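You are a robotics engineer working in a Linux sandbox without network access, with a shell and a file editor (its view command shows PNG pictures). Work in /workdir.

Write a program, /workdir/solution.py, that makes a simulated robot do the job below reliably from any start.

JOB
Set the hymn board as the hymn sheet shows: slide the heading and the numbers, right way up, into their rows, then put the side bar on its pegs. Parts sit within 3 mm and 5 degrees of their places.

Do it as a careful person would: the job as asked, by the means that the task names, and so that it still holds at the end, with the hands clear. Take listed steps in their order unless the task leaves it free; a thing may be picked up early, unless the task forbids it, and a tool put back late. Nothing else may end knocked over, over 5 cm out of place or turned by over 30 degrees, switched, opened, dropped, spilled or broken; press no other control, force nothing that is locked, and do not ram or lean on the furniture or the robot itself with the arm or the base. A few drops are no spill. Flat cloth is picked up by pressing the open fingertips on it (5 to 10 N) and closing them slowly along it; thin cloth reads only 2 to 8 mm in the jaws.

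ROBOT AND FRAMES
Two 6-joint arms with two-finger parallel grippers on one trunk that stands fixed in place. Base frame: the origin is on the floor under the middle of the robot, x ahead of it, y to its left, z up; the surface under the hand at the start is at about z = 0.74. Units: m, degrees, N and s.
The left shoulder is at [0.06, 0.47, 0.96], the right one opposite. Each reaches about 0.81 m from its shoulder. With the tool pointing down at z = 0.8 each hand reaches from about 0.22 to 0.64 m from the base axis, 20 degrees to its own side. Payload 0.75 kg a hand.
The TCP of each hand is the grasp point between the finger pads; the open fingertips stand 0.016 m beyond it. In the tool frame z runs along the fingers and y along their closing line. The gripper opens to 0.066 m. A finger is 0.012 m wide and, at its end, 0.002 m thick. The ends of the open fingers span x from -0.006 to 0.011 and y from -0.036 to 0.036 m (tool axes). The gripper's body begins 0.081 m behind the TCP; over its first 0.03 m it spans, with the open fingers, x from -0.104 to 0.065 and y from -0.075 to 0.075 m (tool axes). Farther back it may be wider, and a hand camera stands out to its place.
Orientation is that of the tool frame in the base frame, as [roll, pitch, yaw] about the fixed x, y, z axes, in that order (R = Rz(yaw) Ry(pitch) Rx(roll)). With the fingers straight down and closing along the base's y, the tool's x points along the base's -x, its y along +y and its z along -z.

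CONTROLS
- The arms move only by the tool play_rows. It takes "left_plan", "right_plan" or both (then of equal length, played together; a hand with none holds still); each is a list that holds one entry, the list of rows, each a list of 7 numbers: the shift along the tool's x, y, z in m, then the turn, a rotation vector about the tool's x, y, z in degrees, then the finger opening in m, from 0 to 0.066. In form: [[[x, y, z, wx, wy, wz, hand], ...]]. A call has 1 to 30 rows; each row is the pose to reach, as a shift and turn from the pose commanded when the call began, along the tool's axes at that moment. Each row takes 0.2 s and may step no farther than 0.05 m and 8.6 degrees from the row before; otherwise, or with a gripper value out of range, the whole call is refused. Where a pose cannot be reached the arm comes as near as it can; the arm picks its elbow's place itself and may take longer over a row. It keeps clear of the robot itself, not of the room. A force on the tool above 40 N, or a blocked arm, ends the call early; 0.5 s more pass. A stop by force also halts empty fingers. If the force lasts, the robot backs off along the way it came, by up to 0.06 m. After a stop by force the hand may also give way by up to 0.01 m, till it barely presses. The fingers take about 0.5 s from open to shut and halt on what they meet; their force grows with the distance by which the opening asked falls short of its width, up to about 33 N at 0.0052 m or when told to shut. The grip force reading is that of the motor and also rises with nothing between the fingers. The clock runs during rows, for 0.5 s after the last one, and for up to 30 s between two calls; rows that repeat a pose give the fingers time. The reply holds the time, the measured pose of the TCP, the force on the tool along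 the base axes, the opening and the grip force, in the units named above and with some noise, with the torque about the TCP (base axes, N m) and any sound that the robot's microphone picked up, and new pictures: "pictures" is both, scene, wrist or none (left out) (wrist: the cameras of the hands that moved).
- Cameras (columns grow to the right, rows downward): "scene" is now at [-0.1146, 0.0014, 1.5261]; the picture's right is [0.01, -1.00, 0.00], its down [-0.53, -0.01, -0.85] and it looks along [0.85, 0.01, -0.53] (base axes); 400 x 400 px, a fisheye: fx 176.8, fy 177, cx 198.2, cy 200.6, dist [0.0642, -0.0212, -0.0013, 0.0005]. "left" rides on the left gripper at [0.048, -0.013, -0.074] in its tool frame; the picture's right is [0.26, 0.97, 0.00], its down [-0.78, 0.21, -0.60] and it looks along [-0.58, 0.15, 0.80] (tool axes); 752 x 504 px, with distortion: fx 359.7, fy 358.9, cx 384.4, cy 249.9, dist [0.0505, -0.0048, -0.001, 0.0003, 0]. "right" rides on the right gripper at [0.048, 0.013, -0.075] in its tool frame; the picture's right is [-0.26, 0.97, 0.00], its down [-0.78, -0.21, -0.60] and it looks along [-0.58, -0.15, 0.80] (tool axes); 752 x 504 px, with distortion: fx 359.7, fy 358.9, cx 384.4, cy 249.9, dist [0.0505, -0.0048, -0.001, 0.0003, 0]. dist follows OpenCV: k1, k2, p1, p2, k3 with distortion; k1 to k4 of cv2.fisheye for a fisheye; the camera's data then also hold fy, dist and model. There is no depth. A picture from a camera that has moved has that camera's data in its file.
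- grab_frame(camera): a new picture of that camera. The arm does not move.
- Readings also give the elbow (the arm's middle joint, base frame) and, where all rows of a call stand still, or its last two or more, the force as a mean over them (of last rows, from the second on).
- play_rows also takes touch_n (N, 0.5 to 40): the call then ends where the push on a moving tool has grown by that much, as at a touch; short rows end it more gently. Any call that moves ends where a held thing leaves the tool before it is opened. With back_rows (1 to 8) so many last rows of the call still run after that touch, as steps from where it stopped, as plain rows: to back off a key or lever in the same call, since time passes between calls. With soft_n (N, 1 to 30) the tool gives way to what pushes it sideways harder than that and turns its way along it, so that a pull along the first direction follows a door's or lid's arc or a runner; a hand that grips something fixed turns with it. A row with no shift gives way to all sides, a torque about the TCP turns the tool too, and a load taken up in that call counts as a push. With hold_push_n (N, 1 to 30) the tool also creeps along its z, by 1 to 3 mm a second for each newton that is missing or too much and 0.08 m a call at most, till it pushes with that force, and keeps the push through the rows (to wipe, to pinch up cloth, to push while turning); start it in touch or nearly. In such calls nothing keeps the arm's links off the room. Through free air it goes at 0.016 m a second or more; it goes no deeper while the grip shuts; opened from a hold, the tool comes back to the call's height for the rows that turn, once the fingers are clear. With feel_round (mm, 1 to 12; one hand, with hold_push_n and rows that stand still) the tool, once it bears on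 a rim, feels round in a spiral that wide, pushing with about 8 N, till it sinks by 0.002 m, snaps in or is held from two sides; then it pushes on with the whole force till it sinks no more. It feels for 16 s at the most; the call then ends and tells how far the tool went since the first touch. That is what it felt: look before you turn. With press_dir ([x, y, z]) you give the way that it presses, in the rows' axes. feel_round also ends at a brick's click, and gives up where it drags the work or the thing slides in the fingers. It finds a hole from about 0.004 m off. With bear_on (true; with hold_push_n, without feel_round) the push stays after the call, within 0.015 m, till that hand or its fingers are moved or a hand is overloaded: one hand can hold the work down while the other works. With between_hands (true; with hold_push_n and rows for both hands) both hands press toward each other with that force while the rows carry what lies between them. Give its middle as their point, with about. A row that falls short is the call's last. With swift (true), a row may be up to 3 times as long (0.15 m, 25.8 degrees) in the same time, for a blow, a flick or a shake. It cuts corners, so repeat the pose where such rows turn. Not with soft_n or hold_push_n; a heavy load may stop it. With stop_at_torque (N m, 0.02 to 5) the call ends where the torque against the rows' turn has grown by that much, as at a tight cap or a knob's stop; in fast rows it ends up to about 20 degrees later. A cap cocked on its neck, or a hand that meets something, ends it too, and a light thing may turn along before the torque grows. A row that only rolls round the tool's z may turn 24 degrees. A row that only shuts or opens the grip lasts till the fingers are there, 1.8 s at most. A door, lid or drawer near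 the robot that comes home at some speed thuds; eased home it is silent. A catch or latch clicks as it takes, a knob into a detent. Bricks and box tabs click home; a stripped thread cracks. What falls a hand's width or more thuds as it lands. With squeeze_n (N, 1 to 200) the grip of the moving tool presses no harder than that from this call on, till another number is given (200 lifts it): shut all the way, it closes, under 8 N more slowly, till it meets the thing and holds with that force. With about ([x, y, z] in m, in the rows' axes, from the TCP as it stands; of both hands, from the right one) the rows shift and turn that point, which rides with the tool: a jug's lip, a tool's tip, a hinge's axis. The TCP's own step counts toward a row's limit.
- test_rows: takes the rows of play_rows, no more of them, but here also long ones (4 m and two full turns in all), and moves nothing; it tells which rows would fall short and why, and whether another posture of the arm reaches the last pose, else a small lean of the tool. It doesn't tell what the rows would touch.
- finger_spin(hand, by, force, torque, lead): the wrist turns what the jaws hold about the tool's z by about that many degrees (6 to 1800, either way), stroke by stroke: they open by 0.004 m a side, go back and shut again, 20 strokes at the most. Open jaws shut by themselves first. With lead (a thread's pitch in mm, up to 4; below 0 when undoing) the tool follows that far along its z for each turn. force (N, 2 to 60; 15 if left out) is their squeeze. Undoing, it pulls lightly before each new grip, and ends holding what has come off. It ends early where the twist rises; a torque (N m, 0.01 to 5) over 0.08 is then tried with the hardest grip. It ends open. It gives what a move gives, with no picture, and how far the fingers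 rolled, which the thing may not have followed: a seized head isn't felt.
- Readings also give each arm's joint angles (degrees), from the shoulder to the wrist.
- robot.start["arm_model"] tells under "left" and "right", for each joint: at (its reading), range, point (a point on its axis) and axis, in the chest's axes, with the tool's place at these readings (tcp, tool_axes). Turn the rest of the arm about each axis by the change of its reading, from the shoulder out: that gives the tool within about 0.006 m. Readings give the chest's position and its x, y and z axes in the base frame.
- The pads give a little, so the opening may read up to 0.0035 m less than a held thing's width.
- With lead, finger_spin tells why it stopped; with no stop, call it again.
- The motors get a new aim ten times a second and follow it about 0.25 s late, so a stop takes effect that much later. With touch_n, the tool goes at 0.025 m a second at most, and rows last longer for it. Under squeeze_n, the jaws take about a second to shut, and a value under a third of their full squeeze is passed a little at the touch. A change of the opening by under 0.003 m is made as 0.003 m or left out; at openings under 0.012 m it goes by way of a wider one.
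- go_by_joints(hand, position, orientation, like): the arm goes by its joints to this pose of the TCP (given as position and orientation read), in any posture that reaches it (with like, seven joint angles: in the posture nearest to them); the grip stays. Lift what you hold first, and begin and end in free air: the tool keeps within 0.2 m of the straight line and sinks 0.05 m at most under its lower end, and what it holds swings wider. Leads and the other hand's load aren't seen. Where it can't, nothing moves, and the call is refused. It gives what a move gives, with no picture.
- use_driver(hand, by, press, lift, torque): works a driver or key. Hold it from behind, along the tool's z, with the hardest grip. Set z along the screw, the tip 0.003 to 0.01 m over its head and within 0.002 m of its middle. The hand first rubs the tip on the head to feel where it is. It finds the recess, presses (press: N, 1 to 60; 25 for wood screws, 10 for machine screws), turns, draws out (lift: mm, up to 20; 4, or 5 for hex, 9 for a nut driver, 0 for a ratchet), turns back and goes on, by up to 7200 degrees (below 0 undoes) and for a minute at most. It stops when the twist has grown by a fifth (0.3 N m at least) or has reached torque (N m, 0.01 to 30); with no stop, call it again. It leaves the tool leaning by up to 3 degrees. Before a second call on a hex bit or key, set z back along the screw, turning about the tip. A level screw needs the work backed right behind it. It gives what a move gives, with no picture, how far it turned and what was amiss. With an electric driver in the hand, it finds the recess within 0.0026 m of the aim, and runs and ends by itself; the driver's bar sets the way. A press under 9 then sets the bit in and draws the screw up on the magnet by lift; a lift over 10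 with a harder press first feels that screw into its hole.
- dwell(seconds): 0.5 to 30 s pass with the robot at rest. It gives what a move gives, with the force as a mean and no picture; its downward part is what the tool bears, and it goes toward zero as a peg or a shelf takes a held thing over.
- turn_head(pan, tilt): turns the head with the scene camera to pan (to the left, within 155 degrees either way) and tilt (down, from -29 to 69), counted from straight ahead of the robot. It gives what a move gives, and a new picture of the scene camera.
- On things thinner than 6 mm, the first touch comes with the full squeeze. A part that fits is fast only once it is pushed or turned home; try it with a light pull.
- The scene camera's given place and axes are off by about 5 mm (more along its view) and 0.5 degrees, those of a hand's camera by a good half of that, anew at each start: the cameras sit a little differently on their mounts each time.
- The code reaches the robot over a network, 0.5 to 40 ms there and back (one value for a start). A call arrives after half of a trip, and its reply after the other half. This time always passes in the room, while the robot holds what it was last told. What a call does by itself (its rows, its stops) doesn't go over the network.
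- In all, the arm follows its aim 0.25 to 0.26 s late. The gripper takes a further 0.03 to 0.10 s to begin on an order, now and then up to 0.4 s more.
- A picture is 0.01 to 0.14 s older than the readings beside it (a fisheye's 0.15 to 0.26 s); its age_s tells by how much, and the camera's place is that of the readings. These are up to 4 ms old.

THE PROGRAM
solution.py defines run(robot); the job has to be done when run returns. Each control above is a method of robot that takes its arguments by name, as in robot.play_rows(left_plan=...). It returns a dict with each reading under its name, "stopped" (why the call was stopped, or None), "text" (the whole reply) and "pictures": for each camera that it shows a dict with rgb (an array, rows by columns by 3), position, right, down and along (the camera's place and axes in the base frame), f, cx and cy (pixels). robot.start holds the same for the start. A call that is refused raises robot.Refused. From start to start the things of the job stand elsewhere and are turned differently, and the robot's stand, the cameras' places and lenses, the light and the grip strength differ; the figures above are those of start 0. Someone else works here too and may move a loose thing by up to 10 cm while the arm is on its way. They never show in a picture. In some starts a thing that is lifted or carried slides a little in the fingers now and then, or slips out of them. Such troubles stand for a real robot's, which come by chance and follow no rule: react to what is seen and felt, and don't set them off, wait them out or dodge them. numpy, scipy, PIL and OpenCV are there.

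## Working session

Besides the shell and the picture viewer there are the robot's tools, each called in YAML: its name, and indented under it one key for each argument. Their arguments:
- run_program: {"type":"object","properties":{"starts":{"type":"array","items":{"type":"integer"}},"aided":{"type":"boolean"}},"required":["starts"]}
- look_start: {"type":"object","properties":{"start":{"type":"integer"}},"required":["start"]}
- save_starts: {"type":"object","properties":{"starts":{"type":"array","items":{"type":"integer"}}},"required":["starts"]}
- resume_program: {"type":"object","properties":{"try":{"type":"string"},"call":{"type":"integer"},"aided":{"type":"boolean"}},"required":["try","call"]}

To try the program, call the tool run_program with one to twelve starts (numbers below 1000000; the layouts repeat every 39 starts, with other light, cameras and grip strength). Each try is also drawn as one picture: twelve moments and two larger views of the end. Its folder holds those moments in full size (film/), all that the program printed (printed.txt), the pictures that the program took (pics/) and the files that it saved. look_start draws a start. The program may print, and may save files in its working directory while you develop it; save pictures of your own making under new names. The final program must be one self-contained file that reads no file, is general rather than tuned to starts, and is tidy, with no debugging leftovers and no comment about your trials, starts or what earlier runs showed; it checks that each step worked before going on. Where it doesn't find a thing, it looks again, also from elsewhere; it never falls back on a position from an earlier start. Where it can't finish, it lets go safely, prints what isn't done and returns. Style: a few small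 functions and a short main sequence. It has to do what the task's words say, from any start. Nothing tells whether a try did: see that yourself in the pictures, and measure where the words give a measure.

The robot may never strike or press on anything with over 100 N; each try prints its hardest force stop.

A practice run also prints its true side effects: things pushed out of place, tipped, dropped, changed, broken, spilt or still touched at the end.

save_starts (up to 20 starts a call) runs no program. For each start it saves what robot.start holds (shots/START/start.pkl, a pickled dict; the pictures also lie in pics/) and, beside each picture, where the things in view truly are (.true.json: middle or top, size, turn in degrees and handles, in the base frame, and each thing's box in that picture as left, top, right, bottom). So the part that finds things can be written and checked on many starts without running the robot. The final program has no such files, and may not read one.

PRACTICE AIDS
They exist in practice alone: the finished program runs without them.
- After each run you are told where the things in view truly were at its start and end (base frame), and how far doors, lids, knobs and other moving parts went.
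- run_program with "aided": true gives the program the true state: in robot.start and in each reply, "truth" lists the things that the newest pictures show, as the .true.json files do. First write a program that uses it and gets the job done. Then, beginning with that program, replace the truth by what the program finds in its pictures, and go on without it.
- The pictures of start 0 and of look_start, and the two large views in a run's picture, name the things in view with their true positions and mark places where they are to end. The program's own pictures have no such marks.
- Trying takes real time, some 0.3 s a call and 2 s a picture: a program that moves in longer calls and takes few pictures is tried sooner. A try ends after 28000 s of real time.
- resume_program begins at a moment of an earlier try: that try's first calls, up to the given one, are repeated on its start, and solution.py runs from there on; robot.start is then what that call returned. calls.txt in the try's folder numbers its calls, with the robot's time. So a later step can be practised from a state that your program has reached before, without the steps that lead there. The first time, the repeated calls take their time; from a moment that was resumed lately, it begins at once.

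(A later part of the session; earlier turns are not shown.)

```bash
cd /workdir && cat src/g_steps.py
```

```text
# ---------------------------------------------------------------- steps

def on_board(scene, part):
    return inv(scene.board) @ part.pose


def over_board(scene, part):
    return np.all(np.abs(on_board(scene, part)[:2, 3]) < (EDGE + 15, 180))


def right_edge(scene, card):
    return on_board(scene, card)[0, 3] + card.shape.size[0] / 2


def observe(scene, arm, part=None, need_board=True):
    """Measures the part, and the board if the hand is over it, in one picture."""
    shot, loose = arm.look(), part and arm.asked > 0
    remember(scene, part)
    if np.all(np.abs(apply(inv(scene.board), arm.pose[:3, 3])[:2]) < (190, 210)):
        fit = fit_round(shot, scene.model, scene.board, CLOSE, 10, 0.65, [(part.shape, part.pose)] if part else [])
        note("  board", fit.share, fit.count, fit.pose, untwist(inv(scene.board) @ fit.pose))
        if fit.share > 0.45 and fit.count > (25 if need_board else 60):
            if loose:
                part.pose = fit.pose @ on_board(scene, part)
            scene.board = fit.pose
        elif need_board:
            raise Trouble("the board is not where it was")
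    if part:
        fit, outline = part.fit(shot, part.pose, NEAR, 10, [(scene.model, raised(scene.board, -2))])
        note("  part", outline.share, fit.share, fit.count, inv(scene.board) @ fit.pose, untwist(inv(part.pose) @ fit.pose), untwist(inv(fit.pose) @ outline.pose))
        if part.face is not None: note("  face", read_face(shot, fit.pose) @ part.face)
        free = loose and part.shape is not BAR and not over_board(scene, part)
        if free and outline.share > (part.learnt if fit.share > 0.55 else 0.7):
            fit = outline
        if fit.share < 0.55 or (loose and not part.shows_at(shot, fit.pose)):
            raise Trouble("a part is not where it was")
        part.pose = fit.pose
        if fit is outline:
            part.learnt = outline.share
            part.learn(shot)


def check_hold(scene, arm, part, hold, need_board=False):
    """Measures how the part sits in the fingers now."""
    part.pose = arm.pose @ inv(hold)
    observe(scene, arm, part, need_board)
    return inv(part.pose) @ arm.pose


def make_room(arm, bar, grip):
    """Lowers the open fingers to the bar; if something beside it pushes one of them onto it, draws it away."""
    arm.slide(raised(bar.pose @ grip.hold, 1))
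    aside, _, above = (inv(bar.pose) @ arm.pose @ inv(grip.hold))[:3, 3]
    note("  room", aside, above)
    if above > 5 and abs(aside) > 3:
        arm.slide(bar.pose @ shift(32 * np.sign(aside)) @ grip.hold)
        raise Trouble("the side bar had to be drawn clear")


def take(scene, arm, part, grip):
    """Looks at the part from close by and closes the fingers on it; gives the tool's pose in the part's frame."""
    arm.asked = 66
    part.leans_tried.append(grip.lean)
    scene.go(arm, raised(part.pose @ grip.hold, 32))
    observe(scene, arm, part, need_board=False)
    arm.grip(grip.width + 14)
    if part.shape is BAR and not over_board(scene, part):
        make_room(arm, part, grip)
    arm.move(raised(part.pose @ grip.hold, 1), speed=30)
    if not arm.settle(raised(part.pose @ grip.hold, -0.3), (1.8, 1.8, 0.7), part.pose, tries=12):
        arm.slide(raised(part.pose @ grip.hold, -0.3), speed=15)
    note("  at", inv(part.pose) @ arm.pose @ inv(grip.hold))
    arm.grip(0, squeeze_n={NUMBER: 8, HEADING: 20, BAR: 30}[part.shape])
    note("  shut", arm.opening, inv(part.pose) @ arm.pose @ inv(grip.hold))
    missed = abs(arm.opening - grip.width) > 4
    part.missed = grip.width if missed and part.shape is NUMBER else None
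    if missed:
        raise Trouble("the fingers missed the part")
    return inv(part.pose) @ arm.pose


def let_go(arm):
    """Opens the fingers a little, lifts them clear and opens them fully."""
    if arm.asked == 0:
        arm.grip(min(arm.opening + 7, 66))
    arm.slide(raised(arm.pose, 32), speed=50)
    arm.grip(66)


def put(scene, arm, part, hold, way):
    """Brings the held part down its way; if it has not gone in, lifts it and aims anew, a little to one side."""
    points = [[0, y, 0] for y in (-PEG_SPAN, PEG_SPAN)] if part.shape is BAR else [[19 - part.shape.size[0] / 2, 0, 0]]
    look, aim, *strokes = way.poses
    aside = np.eye(4)

    def hand(pose):
        return scene.board @ aside @ pose @ dipped(hold, way)

    def off(pose, now):
        return np.abs(apply(inv(scene.board) @ now, points) - apply(pose, points)).max(0)

    scene.go(arm, hand(look))
    for attempt in range(7):
        aside = shift(*apply(turn("z", 137.5 * attempt), [0, 0.85 * attempt ** 0.5, 0]))
        hold = check_hold(scene, arm, part, hold, need_board=True)
        if np.isinf(arm.strain(*map(hand, way.poses[1:]))):
            raise Trouble("the part has turned between the fingers")
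        arm.slide(hand(raised(aim, 14)), hand(raised(aim, 1)), speed=25)
        arm.settle(hand(aim), way.within, scene.board, apply(inv(dipped(hold, way)), points))
        note("  aim", inv(scene.board @ aside @ aim) @ arm.pose @ inv(dipped(hold, way)))
        if np.all(off(aside @ aim, arm.pose @ inv(dipped(hold, way))) < 1.5 * np.array(way.within)):
            for pose in strokes:
                arm.slide(hand(pose), speed=12)
                note("  down", inv(scene.board @ pose) @ arm.pose @ inv(dipped(hold, way)), arm.force)
            hold = check_hold(scene, arm, part, dipped(hold, way))
            note("  miss", off(strokes[-1], part.pose))
            if np.all(off(strokes[-1], part.pose) < way.arrived):
                let_go(arm)
                return observe(scene, arm, part, need_board=False)
            arm.slide(*(scene.board @ aside @ pose @ hold for pose in way.poses[-2:0:-1]), speed=25)
        arm.slide(scene.board @ raised(aim, 14) @ hold, hand(look), speed=40)
    raise Trouble("the part does not go in")


def carry(scene, part, way):
    """Takes the part one leg farther; if that fails while the hand still holds it, puts it back."""
    cost, arm, grip, leg = next_leg(scene, scene.board, part, way)
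    note("carry", part.shape.size[0], cost, arm.name, tool_angles(grip.hold), grip.hold[:2, 3], leg.poses[-1])
    if np.isinf(cost):
        raise Trouble("no hand can bring the part to its place")
    hold, source = take(scene, arm, part, grip), arm.pose
    try:
        arm.move(raised(source, 35), speed=60)
        put(scene, arm, part, check_hold(scene, arm, part, hold), leg)
    except Trouble:
        if arm.asked == 0:
            arm.grip(0)
            part.pose = arm.pose @ inv(hold)
        if arm.asked == 0 and arm.opening > 30:
            arm.travel(raised(source, 25))
            arm.slide(source, speed=15)
            part.pose = source @ inv(hold)
        raise


def push(scene, card, row, stop):
    """Pushes a card that lies between the rails to the left, at most until its right edge is at `stop`."""
    cost, arm, hand, opening, end = best_push(scene, scene.board, row, right_edge(scene, card), stop)
    note("push", cost, arm.name, tool_angles(hand), opening, end)
    if np.isinf(cost):
        raise Trouble("no hand can push this row")

    def fingers(x, z):
        return raised(scene.board @ pusher(x, row, opening) @ hand, z)

    scene.go(arm, fingers(right_edge(scene, card) + 4, 25))
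    observe(scene, arm, card)
    start = right_edge(scene, card) + 4
    arm.grip(opening)
    arm.move(fingers(start, 6), speed=30)
    arm.settle(fingers(start, 6), (1.5, 2.5, 2.5), scene.board)
    arm.slide(fingers(start, -3.5), speed=15)
    note("  press", inv(fingers(start, 0) @ inv(hand)) @ arm.pose @ inv(hand), arm.force, arm.opening)
    arm.slide(fingers(end, -3.5), speed=30)
    note("  pushed", inv(fingers(end, 0) @ inv(hand)) @ arm.pose @ inv(hand), arm.force)
    edge = apply(inv(scene.board) @ arm.pose @ inv(hand), [opening / 2, 0, 0])[0]
    card.pose = scene.board @ shift(edge - card.shape.size[0] / 2, row, FLOOR)
    let_go(arm)
    observe(scene, arm, card)


def shift_board(scene, goal):
    """Slides the board along the table, with two fingertips set behind a rail or behind its end."""
    for _ in range(6):
        if abs((inv(scene.board) @ goal)[1, 3]) < 12:
            break
        cost, arm, row, hook, end = best_hook(scene, goal)
        if np.isinf(cost):
            break
        note("shift", (goal - scene.board)[:3, 3], cost, arm.name, hook, end)
        scene.go(arm, raised(scene.board @ hook, 45))
        observe(scene, arm)
        arm.grip(56)
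        arm.move(raised(scene.board @ hook, 14), speed=40)
        arm.slide(scene.board @ hook, speed=15)
        start = arm.pose
        arm.shove(end)
        scene.board = shift(*arm.pose[:2, 3] - start[:2, 3]) @ scene.board
        let_go(arm)
        scene.board = find_again(scene, scene.model, scene.board)
        for touched in ROWS[np.abs(ROWS - hook[1, 3]) < PITCH]:
            if row in scene.filled and touched in scene.filled and not scene.closed:
                check_row(scene, touched)
    if abs((inv(scene.board) @ goal)[1, 3]) > 30:
        raise Trouble("the board does not slide")
    return True


def draw_near(scene, heading):
    """Draws the heading toward the robot, with both open fingertips set behind it."""
    def fingers(y, z):
        return levelled(heading.pose) @ shift(0, y, z) @ hand

    _, arm, hand = best_stroke(scene, heading.pose @ shift(0, 35), heading.pose)
    note("draw", arm.name, tool_angles(hand), heading.pose)
    scene.go(arm, fingers(20, 30))
    observe(scene, arm, heading, need_board=False)
    arm.slide(fingers(36, 10), fingers(36, -3), fingers(-20, -3), speed=20)
    note("  drawn", inv(heading.pose) @ arm.pose @ inv(hand), arm.force)
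    let_go(arm)
    heading.pose = find_card(scene, heading)


def free_hands(scene):
    for arm in scene.arms:
        if arm.asked < 66 or arm.pose[2, 3] < TABLE + 60:
            let_go(arm)


def look_closely(scene, part):
    """Measures a part that lies on the board from near by."""
    arm = over_board(scene, part) and scene.hover(part.pose[:3, 3], 160)
    if arm:
        observe(scene, arm, part, need_board=False)
    return True


def find_anew(scene, part):
    """Frees the hands and finds the board and the part again."""
    free_hands(scene)
    if part.shape is BAR:
        part.pose = find_bar(scene, part.pose)
    scene.board = find_again(scene, scene.model, scene.board, cover=[(part.shape, part.pose)])
    if part.shape is not BAR:
        part.pose = find_card(scene, part)
    look_closely(scene, part)


def keep_trying(scene, part, step):
    """Repeats a step until it reports success."""
    lost = part.pose is None
    for _ in range(26):
        try:
            if lost:
                find_anew(scene, part)
            lost = False
            if step():
                return
        except Trouble as trouble:
            print("trying again:", trouble)
            note("trouble")
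            lost = True
    raise Trouble("a step failed again and again")


def set_card(scene, card, row):
    """Lays a card between the rails of a row and pushes it in, behind those that are there."""
    cards = [*scene.filled[row][2], card] if row in scene.filled else [card]
    total = len(cards) * card.shape.size[0]

    def step():
        x, y, z, _, pitch, yaw = untwist(shift(0, -row, -FLOOR) @ on_board(scene, card))
        edge = right_edge(scene, card)
        play = 4 if edge - card.shape.size[0] < LIP_END - 10 else 1.6
        if abs(y) > play or abs(yaw) > 4 or pitch > 4 * play or not -4.5 < z < 2.2 or not HOME < x < EDGE + 6:
            if not over_board(scene, card):
                shift_board(scene, place_to_work(scene, card, row))
                if card.shape is HEADING and too_far(scene, scene.board, card, 9):
                    return draw_near(scene, card)
            carry(scene, card, way_in(card.shape, row))
        elif edge > max(52, HOME + total + 2.4):
            push(scene, card, row, max(43, HOME + total - 8))
        else:
            scene.filled[row] = edge - total, edge, cards
            scene.model = board_shape(scene.filled.items())
            note("SET", row, edge)
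            return True

    keep_trying(scene, card, step)


def check_row(scene, row):
    """Pushes the last card of a row back in, if fingers that rested on it have drawn it out."""
    start, end, (*others, card) = scene.filled[row]
    card.pose = scene.board @ shift(end - card.shape.size[0] / 2, row, FLOOR)
    scene.filled[row] = start, end - card.shape.size[0], others
    keep_trying(scene, card, lambda: look_closely(scene, card))
    set_card(scene, card, row)


def set_bar(scene):
    """Puts the side bar on its pegs and brings the board back to its first place."""
    bar = Part(BAR, None)

    def step():
        if np.all(np.abs(untwist(inv(BAR_SEAT) @ on_board(scene, bar))) < (2.5, 2.5, 2.5, 1.2, 2.5, 1.2)):
            note("SET bar", on_board(scene, bar))
            return True
        if not over_board(scene, bar):
            shift_board(scene, place_to_work(scene, bar, BAR_SEAT[1, 3]))
        carry(scene, bar, way_in(BAR, None))

    keep_trying(scene, bar, step)
    scene.closed, scene.model = True, board_shape(scene.filled.items(), closed=True)
    keep_trying(scene, bar, lambda: shift_board(scene, scene.origin))
```

View /workdir/v/a.png

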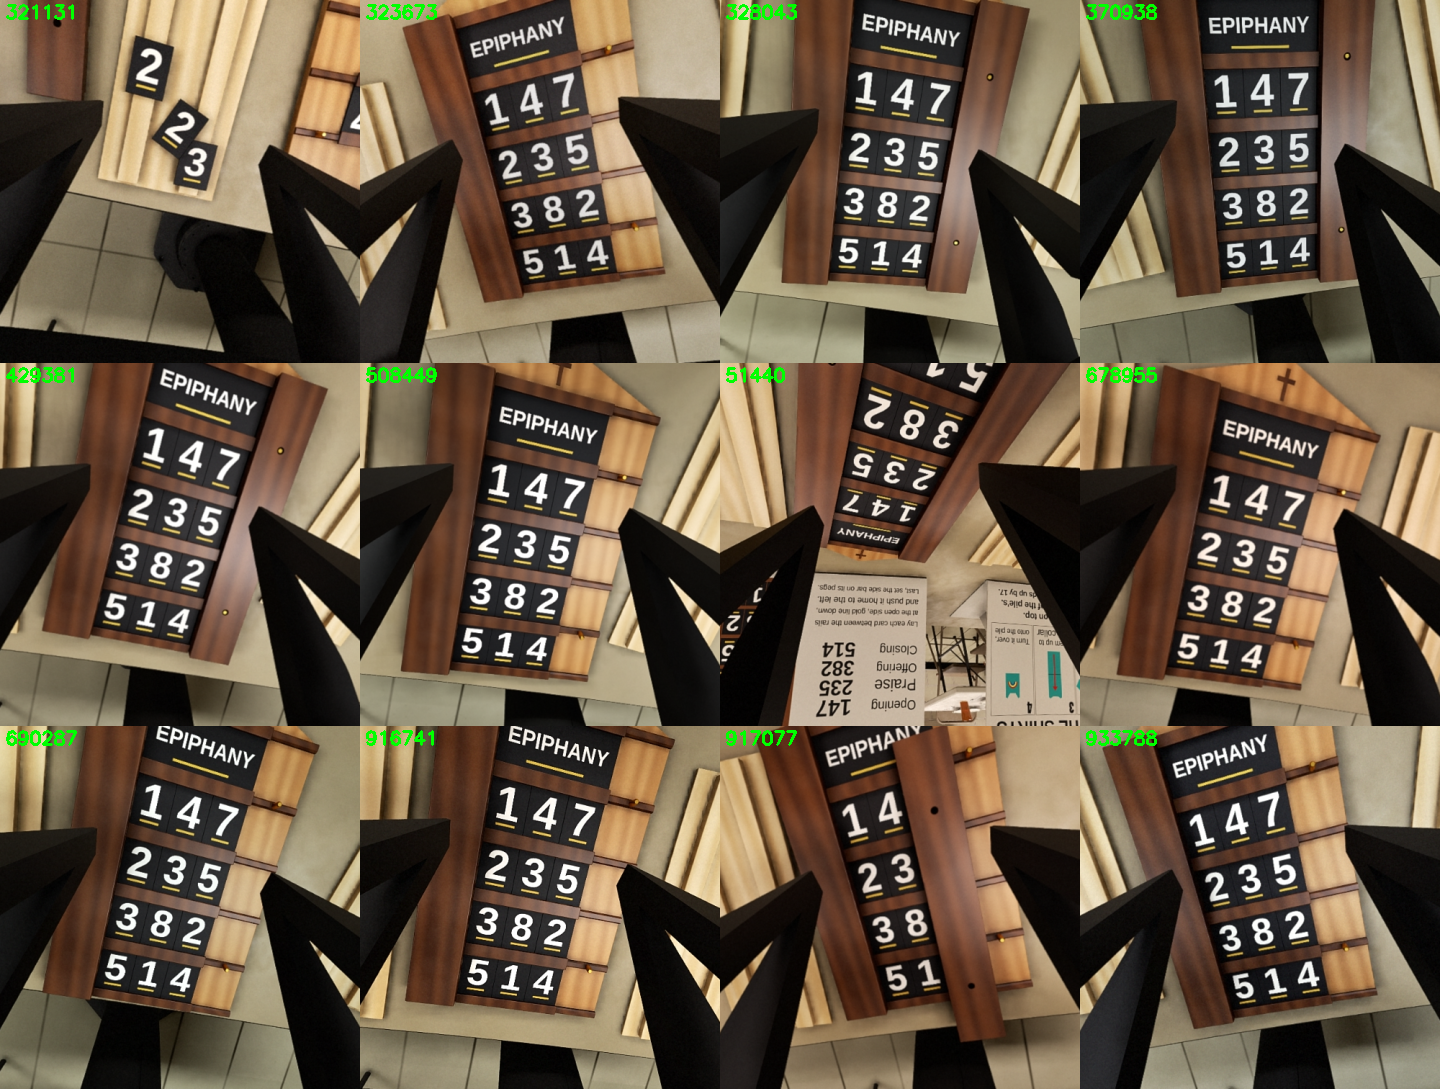

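```bash
cd /workdir && cat src/a_head.py src/b_shapes.py src/c_see.py
```

```text
"""Sets the hymn board from the hymn sheet and closes it with the side bar.

Both arms are first calibrated on pictures of the board, and the sheet's digits are matched to the loose cards.
Each card is laid between the open ends of its rails and pushed in; then the bar goes on its pegs. Every step is
checked in a picture and tried again if it failed. The main sequence is set_hymn_board, at the end of the file.

Lengths are in mm and angles in degrees; a pose is a 4 x 4 matrix in the base frame. In the frame
of the board and of every part, x runs to the reader's right, y to the top and z out of the face.
"""
import itertools
from collections import namedtuple

import cv2
import numpy as np
from scipy.optimize import least_squares, linear_sum_assignment
from scipy.spatial.transform import Rotation


class Trouble(Exception):
    """A step did not work."""


# ---------------------------------------------------------------- poses

def shift(x=0.0, y=0.0, z=0.0):
    pose = np.eye(4)
    pose[:3, 3] = x, y, z
    return pose


def turn(axis, angle):
    i, j = ("xyz".index(axis) + 1) % 3, ("xyz".index(axis) + 2) % 3
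    pose = np.eye(4)
    pose[i, i] = pose[j, j] = np.cos(np.radians(angle))
    pose[j, i] = np.sin(np.radians(angle))
    pose[i, j] = -pose[j, i]
    return pose


def twist(six):
    """The pose for a shift and a rotation vector."""
    pose = shift(*six[:3])
    pose[:3, :3] = cv2.Rodrigues(np.radians(np.asarray(six[3:], float)))[0]
    return pose


def untwist(pose):
    return np.r_[pose[:3, 3], Rotation.from_matrix(pose[:3, :3]).as_rotvec(degrees=True)]


def inv(pose):
    return np.linalg.inv(pose)


def apply(pose, points):
    return np.asarray(points, float) @ pose[:3, :3].T + pose[:3, 3]


def unit(vectors):
    return vectors / np.maximum(np.linalg.norm(vectors, axis=-1, keepdims=True), 1e-9)


def yaw_of(pose):
    return np.degrees(np.arctan2(pose[1, 0], pose[0, 0]))


def levelled(pose, z=None):
    return shift(*pose[:2, 3], pose[2, 3] if z is None else z) @ turn("z", yaw_of(pose))


def raised(pose, by):
    return shift(z=by) @ pose


def grid(half, step):
    """Points of the xy plane, so far to each side of the origin."""
    x, y = np.meshgrid(*(step * np.arange(-round(h / step), round(h / step) + 1) for h in half))
    return np.stack([x, y, 0 * x], -1)


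# ---------------------------------------------------------------- shapes

TABLE, FLOOR, RAIL_TOP, LIP_TOP, BOARD_TOP = 740.0, 12.0, 15.0, 18.0, 27.0
PITCH, HOME, LIP_END, EDGE = 61.0, -59.0, 58.0, 108.0
RAILS = -173.7 + PITCH * np.arange(6)
ROWS = (RAILS[:-1] + PITCH / 2)[::-1]
BELOW_ROWS = ROWS[-1] - PITCH + 3
BAR_SEAT = shift(83.5, RAILS.mean(), FLOOR)
PEG_SPAN, GOLD_LINE = 1.5 * PITCH, -17.3
TIP_Z, TIP_X = 16.2, (-1.8, 8.2)
TRUNK_FRONT, TRUNK_TOP = 190.0, 830.0

BACKGROUND, PALE, BROWN, BLACK, GOLD, FINGER = range(6)
COLOURS = np.array([[165, 148, 115], [195, 135, 70], [85, 48, 36], [35, 35, 38], [205, 170, 70], [12, 12, 12]], float)
FACES = np.array([[0, 1, 3, 2], [4, 6, 7, 5], [0, 4, 5, 1], [2, 3, 7, 6], [0, 2, 6, 4], [1, 5, 7, 3]])


def block(x, y, z, top_x=None, top_y=None):
    """The eight corners of a box, whose top may span other ranges than its foot."""
    xs, ys = (x, top_x or x), (y, top_y or y)
    return np.array([[xs[k][i], ys[k][j], z[k]] for i, j, k in itertools.product((0, 1), repeat=3)], float)


class Shape:
    """Convex blocks of known colours, with points along their edges and round marks on their faces."""

    def __init__(self, blocks, step, marks=(), above=-np.inf):
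        self.tones = np.array([tone for tone, _ in blocks])
        self.corners = np.array([corners for _, corners in blocks])
        self.size = np.ptp(self.corners.reshape(-1, 3), axis=0)
        faces = self.corners[:, FACES]
        normals = unit(np.cross(faces[:, :, 2] - faces[:, :, 0], faces[:, :, 3] - faces[:, :, 1]))
        outward = faces.mean(2) - self.corners.mean(1)[:, None]
        self.normals = normals * np.sign((outward * normals).sum(-1))[..., None]
        self.offsets = (self.normals * faces.mean(2)).sum(-1)
        rows = []
        for number, corners in enumerate(self.corners):
            for a, b in itertools.combinations(range(8), 2):
                sides = [self.normals[number, f] for f in range(6) if a in FACES[f] and b in FACES[f]]
                count = round(np.linalg.norm(corners[b] - corners[a]) / step) if len(sides) == 2 else 0
                rows += [np.r_[corners[a] + (corners[b] - corners[a]) * (k + 0.5) / count,
                               unit(corners[b] - corners[a]), sides[0], sides[1], number] for k in range(count)]
        rows = np.array([row for row in rows if row[2] > above]).reshape(-1, 13)
        self.points, self.tangents, self.side_a, self.side_b = np.split(rows[:, :12], 4, axis=1)
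        self.owner = rows[:, 12].astype(int)
        self.marks = np.array(marks, float).reshape(-1, 11)

    def cast(self, eye, rays):
        """For each ray: how far along it the first block lies (in ray lengths), and which that is."""
        slope = np.einsum("bfk,rk->rbf", self.normals, rays)
        depth = (self.offsets - self.normals @ eye) / np.where(np.abs(slope) < 1e-9, 1e-9, slope)
        enter, leave = np.where(slope < 0, depth, -1e9).max(2), np.where(slope >= 0, depth, 1e9).min(2)
        enter = np.where((enter < leave) & (leave > 0), enter, np.inf)
        return enter.min(1), enter.argmin(1)

    def top_view(self, step):
        """Its colours from above, with a margin of table: columns along its x, rows along its y."""
        points, eye = grid(np.abs(self.corners).max((0, 1))[:2] + 10, step), np.array([0, 0, 1e4])
        depth, number = self.cast(eye, points.reshape(-1, 3) - eye)
        colours = COLOURS[np.where(np.isinf(depth), BACKGROUND, self.tones[number])]
        return colours.reshape(points.shape).astype(np.float32)


def mark(outline, z, inside, outside, step):
    """Edge points of a flat mark, given counter-clockwise: place, tangent, outward normal, colours."""
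    rows = []
    for a, b in zip(np.array(outline, float), np.roll(outline, -1, axis=0)):
        count, (dx, dy) = max(1, round(np.linalg.norm(b - a) / step)), unit(b - a)
        rows += [[*(a + (b - a) * (k + 0.5) / count), z, dx, dy, 0, dy, -dx, 0, inside, outside] for k in range(count)]
    return rows


def board_shape(filled=(), closed=False):
    """The board with what is set in it: for each row its y, the range of x that its cards fill, and the cards."""
    low, high = RAILS[0] - 4, RAILS[-1] + 4
    gable = block((-EDGE, EDGE), (high, 177.5), (0, FLOOR))
    gable[[2, 3, 6, 7], 0] *= 0.001
    bar = block((-EDGE, HOME), (low, high), (FLOOR, BOARD_TOP - 0.5))
    blocks = [(PALE, block((-EDGE, EDGE), (low, high), (0, FLOOR))), (PALE, gable), (BROWN, bar)]
    blocks += [(BROWN, bar * [-1, 1, 1])] * closed
    for y in RAILS:
        rail = (HOME, EDGE - 0.5), (y - 3.9, y + 3.9)
        blocks += [(BROWN, block(*rail, (FLOOR, FLOOR + 1.8))),
                   (BROWN, block(*rail, (FLOOR + 1.8, RAIL_TOP), top_y=(y - 2.7, y + 2.7))),
                   (BROWN, block((HOME, LIP_END), (max(y - 7, low), min(y + 7, high)), (RAIL_TOP + 0.5, LIP_TOP)))]
    marks = []
    for y, (start, end, cards) in filled:
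        blocks.append((BLACK, block((start, end), (y - 26.5, y + 26.5), (FLOOR, RAIL_TOP))))
        for k, card in enumerate(cards if start < HOME + 5 else ()):
            marks += list(card.printing.marks[::4] + np.r_[start + (k + 0.5) * card.shape.size[0], y, FLOOR, [0] * 8])
    return Shape(blocks, 3.0, marks)


def card_shape(width):
    gold = [(x * width / 4, GOLD_LINE + y * 1.4) for x, y in ((-1, -1), (1, -1), (1, 1), (-1, 1))]
    return Shape([(BLACK, block((-width / 2, width / 2), (-26, 26), (0, 3)))], 1.5, mark(gold, 3, GOLD, BLACK, 1.0))


def bar_shape():
    blocks = [(BROWN, block((-24.5, 24.5), (-156.5, 156.5), (3.5, 15)))]
    blocks += [(BROWN, block((-24.5, 24.5), (y - 25, y + 25), (0, 3.5))) for y in ROWS - BAR_SEAT[1, 3]]
    ring = 3.5 * np.array([[np.cos(a), np.sin(a)] for a in np.linspace(0, 2 * np.pi, 16, endpoint=False)])
    holes = [row for y in (-PEG_SPAN, PEG_SPAN) for row in mark(ring + [0, y], 15, FINGER, BROWN, 1.5)]
    return Shape(blocks, 2.0, holes)


def finger_pair(opening, spans):
    """The blocks of both fingers; each span is given for the finger on the tool's +y side."""
    blocks = [block(*span) + [0, opening / 2, 0] for span in spans]
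    return [(FINGER, corners * [1, side, 1]) for corners in blocks for side in (1, -1)]


def fingertips(opening):
    tip = (-12.1, 14.3), (2.9, 14.8), (-13.8, TIP_Z), TIP_X, (0.2, 1.95)
    return Shape(finger_pair(opening, [tip]), 1.0, above=-13)


def finger_cover(opening):
    """Blocks that hold the whole fingers, to tell what they hide from the hand's camera."""
    return Shape(finger_pair(opening, [((-31, 25), (3, 38), (-62, TIP_Z + 1), (-2.6, 9), (-0.5, 2.6)),
                                       ((-31, 29), (3, 50), (-70, -30), (-20, 24), (3, 42))]), 500.0)


BOARD, NUMBER, HEADING, BAR = board_shape(), card_shape(38), card_shape(114), bar_shape()


# ---------------------------------------------------------------- pictures

# How far a guess may be off: along its x, y, z and about them.
LOOSE, ROUGH, NEAR, CLOSE = (15, 15, 15, 6, 6, 5), (10, 10, 8, 3, 3, 3), (4, 4, 3, 3, 3, 3), (3, 3, 1.5, 0.5, 0.5, 1)


def camera_pose(picture):
    pose = shift(*np.array(picture["position"]) * 1000)
    axes = np.array([picture["right"], picture["down"], picture["along"]]).T
    pose[:3, :3] = Rotation.from_matrix(axes).as_matrix()
    return pose


class Shot:
    """A picture, the pose of its camera and the things that are known to stand in its view."""

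    def __init__(self, picture, pose, cover=()):
        self.lens, self.pose, self.cover = picture, pose, list(cover)
        self.image = cv2.GaussianBlur(picture["rgb"].astype(np.float32), (0, 0), 0.6)

    def project(self, points):
        local, lens = apply(inv(self.pose), points), self.lens
        x, y = np.moveaxis(local[..., :2] / np.maximum(local[..., 2:], 1e-3), -1, 0)
        square = x * x + y * y
        if lens["model"] == "fisheye":
            angle = np.arctan(np.sqrt(square))
            scale = angle * np.polyval([*lens["dist"][::-1], 1], angle ** 2) / np.sqrt(square + 1e-12)
            x, y = x * scale, y * scale
        else:
            k1, k2, p1, p2, k3 = lens["dist"]
            square = np.minimum(square, 3.0)
            scale = np.polyval([k3, k2, k1, 1], square)
            x, y = (x * scale + 2 * p1 * x * y + p2 * (square + 2 * x * x),
                    y * scale + 2 * p2 * x * y + p1 * (square + 2 * y * y))
        return np.stack([lens["f"] * x + lens["cx"], lens["fy"] * y + lens["cy"]], -1)

    def in_view(self, points, cover=()):
        """Which points lie in the picture with nothing known in front of them."""
        pixels = self.project(points)
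        seen = ((pixels > 4) & (pixels < np.array(self.image.shape[1::-1]) - 5)).all(-1)
        for shape, pose in self.cover + list(cover):
            eye = apply(inv(pose), self.pose[:3, 3])
            seen[seen] = shape.cast(eye, apply(inv(pose), points[seen]) - eye)[0] > 1
        return seen

    def sample(self, pixels):
        pixels = pixels.astype(np.float32)
        return cv2.remap(self.image, pixels[..., 0], pixels[..., 1], cv2.INTER_LINEAR)

    def flat_view(self, plane, half, step):
        """The picture on the xy plane of a pose: columns along its x, rows along its y."""
        return self.sample(self.project(apply(plane, grid(half, step))))


def visible_edges(shot, shape, pose, cover):
    """The shape's edge points that should show: place, normal in the picture, colour contrast (zero if unknown)."""
    eye = apply(inv(pose), shot.pose[:3, 3])
    rays = shape.points - eye
    rim = np.flatnonzero(((shape.side_a * rays).sum(1) < 0) != ((shape.side_b * rays).sum(1) < 0))
    rim = rim[shot.in_view(apply(pose, shape.points[rim]))]
    outward = unit(np.cross(shape.tangents[rim], rays[rim]))
    outward *= np.sign((outward * (shape.side_a + shape.side_b)[rim]).sum(1))[:, None]
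    pixel = outward * np.linalg.norm(rays[rim], axis=1, keepdims=True) / shot.lens["f"]
    hits = [shape.cast(eye, rays[rim] + pixel * across) for across in (-2, -0.2, 0.2, 2)]
    tones = [np.where(np.isinf(depth), BACKGROUND, shape.tones[number]) for depth, number in hits]
    clear = (hits[1][1] == shape.owner[rim]) & (tones[0] == tones[1]) & (tones[1] != tones[2]) & (tones[2] == tones[3])
    rows = np.c_[shape.points[rim], shape.tangents[rim], outward, tones[1], tones[2]][clear]
    rows = np.r_[rows, shape.marks]
    for across in (-0.8, 0.8):
        rows = rows[shot.in_view(apply(pose, rows[:, :3] + across * rows[:, 6:9]), cover)]
    here, ahead, outside = (shot.project(apply(pose, rows[:, :3] + 0.1 * by)) for by in (0, rows[:, 3:6], rows[:, 6:9]))
    normals = unit(ahead - here)[:, ::-1] * [1, -1]
    normals *= np.sign((normals * (outside - here)).sum(1))[:, None]
    inner, outer = rows[:, 9:].astype(int).T
    known = (inner != BROWN) | (outer != BACKGROUND)
    return rows[:, :3], normals, unit(COLOURS[outer] - COLOURS[inner]) * known[:, None]


def seek_edges(shot, pixels, normals, contrast, reach):
    """How far along each normal the picture shows an edge of that contrast, and whether it shows one."""
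    steps = np.arange(-reach - 1, reach + 1.1, 0.5)
    lines = pixels[:, None] + steps[:, None] * normals[:, None]
    colours = sum(shot.sample(lines + along * normals[:, None, ::-1] * [1, -1]) for along in (-1.5, 0, 1.5)) / 3
    change, steps = (colours[:, 3:] - colours[:, :-3]) / 1.5, steps[:-3] + 0.75
    rise = np.where(contrast.any(1)[:, None], (change * contrast[:, None]).sum(-1), np.linalg.norm(change, axis=-1))
    best = np.clip((rise * np.exp(-0.5 * (steps / reach) ** 2)).argmax(1), 1, len(steps) - 2)
    before, peak, after = (rise[np.arange(len(rise)), best + k] for k in (-1, 0, 1))
    found = (peak >= np.maximum(before, after)) & (peak > 4)
    return steps[best] + 0.25 * (before - after) / np.minimum(before - 2 * peak + after, -1e-6), found


class Fit:
    """A shape laid onto the edges of a picture, starting from a guess that is good to about `doubt`.

    pose: where it lies. share: the part of its visible edges that the picture bears out.
    weight: the information matrix of the pose, for a twist in the shape's own frame.
    """

    def __init__(self, shot, shape, guess, doubt, reach, cover=(), offset=(0, 0, 0)):
        self.pose, self.share, self.count, self.weight = guess @ shift(*offset), 0.0, 0, np.zeros((6, 6))
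        prior = np.diag(1.0 / np.square(doubt))
        for reach in np.r_[np.geomspace(reach, 2.5, 2 + round(reach / 5)), 2.5]:
            points, normals, contrast = visible_edges(shot, shape, self.pose, cover)
            if len(points) < 20:
                self.share, self.count = 0.0, 0
                return

            def across(pose):
                return (shot.project(apply(pose, points)) * normals).sum(1)

            gap, found = seek_edges(shot, shot.project(apply(self.pose, points)), normals, contrast, reach)
            edges = across(self.pose) + gap
            slopes = np.stack([across(self.pose @ twist(0.01 * e)) - across(self.pose) for e in np.eye(6)], 1) / 0.01
            for scale in (reach / 2, reach / 3, reach / 4, reach / 5):
                miss = edges - across(self.pose)
                trust = found / (1 + (miss / scale) ** 2) ** 1.5 / (scale ** 2 * 4)
                self.weight = slopes.T @ (slopes * trust[:, None])
                pull = slopes.T @ (trust * miss) - prior @ untwist(inv(guess) @ self.pose)
                self.pose = self.pose @ twist(np.linalg.solve(self.weight + prior, pull))
            good = found & (np.abs(edges - across(self.pose)) < 1.0)
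            self.share, self.count = good.mean(), good.sum()


def fit_round(shot, shape, guess, doubt, spread, enough, cover=()):
    """The best of the fits that start ever farther from the guess, until one has `enough` for its share."""
    fits = []
    for offset in sorted(grid((spread, spread), 5.0).reshape(-1, 3), key=np.linalg.norm):
        fits.append(Fit(shot, shape, guess, doubt, 14, cover, offset))
        if fits[-1].share > enough:
            break
    return max(fits, key=lambda fit: fit.count * fit.share)


def likely_places(shot, shape, guess, spread, swing, wrong, step=3.0):
    """Level poses within `spread` and `swing` of the guess, those first that look most like the shape."""
    model, plane = cv2.GaussianBlur(shape.top_view(step), (0, 0), 1.0), raised(guess, RAIL_TOP)
    half = [spread + np.hypot(*model.shape[:2]) * step / 2] * 2
    view, points = shot.flat_view(plane, half, step), apply(plane, grid(half, step))
    seen = shot.in_view(points.reshape(-1, 3)).reshape(view.shape[:2])
    view[~seen] = view[seen].mean(0) if seen.any() else 0
    view, places = cv2.GaussianBlur(view, (0, 0), 0.8), []
    for angle in np.arange(-swing, swing + 1, 3.0):
        turned = cv2.warpAffine(view, cv2.getRotationMatrix2D([len(view) // 2] * 2, angle, 1), view.shape[:2])
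        score = cv2.matchTemplate(turned, model, cv2.TM_CCOEFF_NORMED)
        offsets = grid((np.array(score.shape[::-1]) // 2) * step, step)
        score[np.linalg.norm(offsets, axis=-1) > spread] = -1
        peaks = (score == cv2.dilate(score, np.ones((9, 9)))) & (score > 0.15)
        places += [(value, guess @ turn("z", angle) @ shift(*at)) for value, at in zip(score[peaks], offsets[peaks])]
    distinct = []
    for _, pose in sorted((place for place in places if not wrong(place[1])), key=lambda place: -place[0])[:60]:
        if all(np.linalg.norm(untwist(inv(other) @ pose)) > 15 for other in distinct):
            distinct.append(pose)
    return distinct


def gold_lines(shot, plane, half, step=0.7):
    """The thin gold lines on a dark ground in a plane: a frame along each, and its length."""
    view, points = shot.flat_view(plane, half, step), grid(half, step)[..., :2]
    disc = cv2.getStructuringElement(cv2.MORPH_ELLIPSE, (11, 11))
    red, green, blue = np.moveaxis(view, -1, 0)
    yellow = cv2.morphologyEx(np.minimum(red, green) - blue, cv2.MORPH_TOPHAT, disc)
    gold = ((yellow > np.maximum(0.5 * cv2.dilate(yellow, disc), 0.22 * green + 4)) & (green > 0.68 * red)
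            & (cv2.morphologyEx(green.copy(), cv2.MORPH_OPEN, disc) < 0.7 * green))
    _, labels, boxes, _ = cv2.connectedComponentsWithStats(gold.astype(np.uint8))
    lines = []
    for number in np.flatnonzero(boxes[1:, 4] > 12) + 1:
        blob = points[labels == number]
        spread, axes = np.linalg.eigh(np.cov(blob.T))
        width, length = np.sqrt(12 * np.abs(spread))
        if 6 < length < 75 and width < min(5.5, length / 2.5):
            angle = np.degrees(np.arctan(axes[1, 1] / (axes[0, 1] + 1e-9)))
            lines.append((plane @ shift(*blob.mean(0)) @ turn("z", angle), length))
    return lines


def read_face(shot, pose):
    """The white digit on a card as a unit vector, set to a standard place, size and slant."""
    white = shot.flat_view(pose @ shift(0, 4, 3), (16, 19), 0.5).min(-1)
    white = white - np.percentile(white, 25)
    brightest = np.maximum(cv2.dilate(white, np.ones((9, 9))), 0.5 * np.percentile(white, 98))
    _, labels, boxes, _ = cv2.connectedComponentsWithStats((white > 0.5 * brightest).astype(np.uint8))
    ink = (labels == np.argmax(np.r_[0, boxes[1:, 4]])).astype(np.float32)
    where = np.argwhere(ink)
    slant = np.linalg.cholesky(np.cov(where.T, bias=True) + np.eye(2))
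    rows, columns = np.moveaxis(grid((2.4, 2.4), 0.1)[..., 1::-1] @ slant.T + where.mean(0), -1, 0).astype(np.float32)
    face = cv2.GaussianBlur(cv2.remap(ink, columns, rows, cv2.INTER_LINEAR), (0, 0), 1.5).ravel()
    return unit(face - face.mean())


class Part:
    """A card or the side bar and where it was seen last. A card is also known by what is printed on it."""

    def __init__(self, shape, pose, shot=None):
        self.shape, self.pose, self.printing, self.learnt = shape, pose, shape, 0.8
        self.missed, self.leans_tried = None, []
        self.face = read_face(shot, pose) if shape is NUMBER else None
        if shot:
            self.learn(shot)

    def alike(self, other):
        return self.face @ other.face > 0.9

    def shows_at(self, shot, pose):
        return self.face is None or self.face @ read_face(shot, pose) > 0.86

    def learn(self, shot):
        """Notes the edges of the print, which show alike on any ground, unlike the card's dark outline."""
        face, half = self.pose @ shift(z=3), self.shape.size[:2] / 2 - 3
        green = cv2.GaussianBlur(shot.flat_view(face, half, 0.25)[..., 1], (0, 0), 1.0)
        slope = np.stack(np.gradient(green)[::-1] + (0 * green,), -1)
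        slope *= 1000 / np.linalg.norm(slope, axis=-1).max()
        edge = cv2.Canny(*(slope[..., k].astype(np.int16) for k in (0, 1)), 250, 350, L2gradient=True) > 0
        points, darker = grid(half, 0.25)[edge][::3] + [0, 0, 3], -unit(slope[edge][::3])
        marks = np.c_[points, np.cross([0, 0, 1], darker), darker, np.tile([GOLD, BLACK], (len(points), 1))]
        self.printing = Shape([(BLACK, self.shape.corners[0])], np.inf, marks[shot.in_view(apply(self.pose, points))])

    def fit(self, shot, guess, doubt, spread, cover=()):
        """The fits of the print and of the outline; the part may be nearer or farther than it seems at first."""
        first = fit_round(shot, self.printing, guess, doubt, spread, 0.85, cover)
        outline = Fit(shot, self.shape, first.pose if first.share > 0.5 else guess, doubt, 12, cover)
        ray = unit(outline.pose[:3, 3] - shot.pose[:3, 3])
        fits = [Fit(shot, self.printing, shift(*by * ray) @ outline.pose, doubt, 7, cover) for by in (0, -5, 5, 10)]
        return max([first] + fits, key=lambda fit: fit.count), outline


def card_guesses(shot, near, shape):
    """Poses for cards of this shape on the gold lines round a point of the table."""
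    return [line @ turn("z", angle) @ shift(0, -GOLD_LINE, -3)
            for line, length in gold_lines(shot, shift(*near[:2], TABLE + RAIL_TOP), (280, 280))
            if 0.7 < length / (shape.size[0] / 2) < 1.3 for angle in (0, 180)]


def bar_guesses(shot, near):
    """Poses for the side bar on pairs of dark spots in brown wood that lie about as far apart as its holes."""
    plane, eye = shift(*near[:2], TABLE + RAIL_TOP), shot.pose[:3, 3]
    view = shot.flat_view(plane, (260, 260), 1.0)
    around = cv2.morphologyEx(view, cv2.MORPH_CLOSE, cv2.getStructuringElement(cv2.MORPH_ELLIPSE, (15, 15)))
    dark = (view[..., 0] < 0.55 * around[..., 0]) & (around[..., 0] > 1.25 * around[..., 1])
    _, _, boxes, middles = cv2.connectedComponentsWithStats(dark.astype(np.uint8))
    spots = [apply(plane, [*at - 260, 0]) for box, at in zip(boxes, middles) if box[4] > 15 and max(box[2:4]) < 14]
    pairs = [(a, b, 2 * PEG_SPAN / np.linalg.norm(b - a)) for a, b in itertools.combinations(spots, 2)]
    return [shift(*eye + scale * ((a + b) / 2 - eye)) @ turn("z", np.degrees(np.arctan2(*(b - a)[1::-1])) - 90)
            @ shift(z=-BAR.size[2]) for a, b, scale in pairs if 0.82 < scale < 1.06]


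def spot_cards(shot, near, shape):
    """The cards of this shape that lie level, free and in full view."""
    fits = [Fit(shot, shape, guess, LOOSE, 8) for guess in card_guesses(shot, near, shape)]
    face = grid(shape.size[:2] / 2 - 4, 2).reshape(-1, 3) + [0, 0, 3]
    return [Part(shape, fit.pose, shot) for fit in fits if fit.share > 0.83 and fit.pose[2, 2] > 0.99
            and shot.in_view(apply(fit.pose, face)).mean() > (0.97 if shape is NUMBER else 0.8)]


def read_tiles(shot, plane):
    """The digits in the sheet's picture of the board, in reading order; none unless all of them show."""
    lines = [(inv(plane) @ line, length) for line, length in gold_lines(shot, plane, (300, 140))]
    lines = [(line, length) for line, length in lines if abs(yaw_of(line)) < 25]
    usual = np.median([length for _, length in lines] or [0])
    spots = np.array([line[:3, 3] for line, length in lines if 0.65 < length / usual < 1.5])
    if len(spots) != 3 * (len(ROWS) - 1):
        return []
    slope = np.tan(np.radians(np.median([yaw_of(line) for line, _ in lines])))
    rows = spots[np.argsort(slope * spots[:, 0] - spots[:, 1])].reshape(-1, 3, 3)
    rows = np.array([row[np.argsort(row[:, 0])] for row in rows])
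    tiles = np.tile(np.eye(4), (len(spots), 1, 1))
    for column, vectors in ((0, np.gradient(rows, axis=1) / 39), (1, np.gradient(rows, axis=0) / -PITCH), (3, rows)):
        tiles[:, :3, column] = vectors.reshape(-1, 3)
    return [read_face(shot, plane @ tile @ shift(0, -GOLD_LINE, -3)) for tile in tiles]
```

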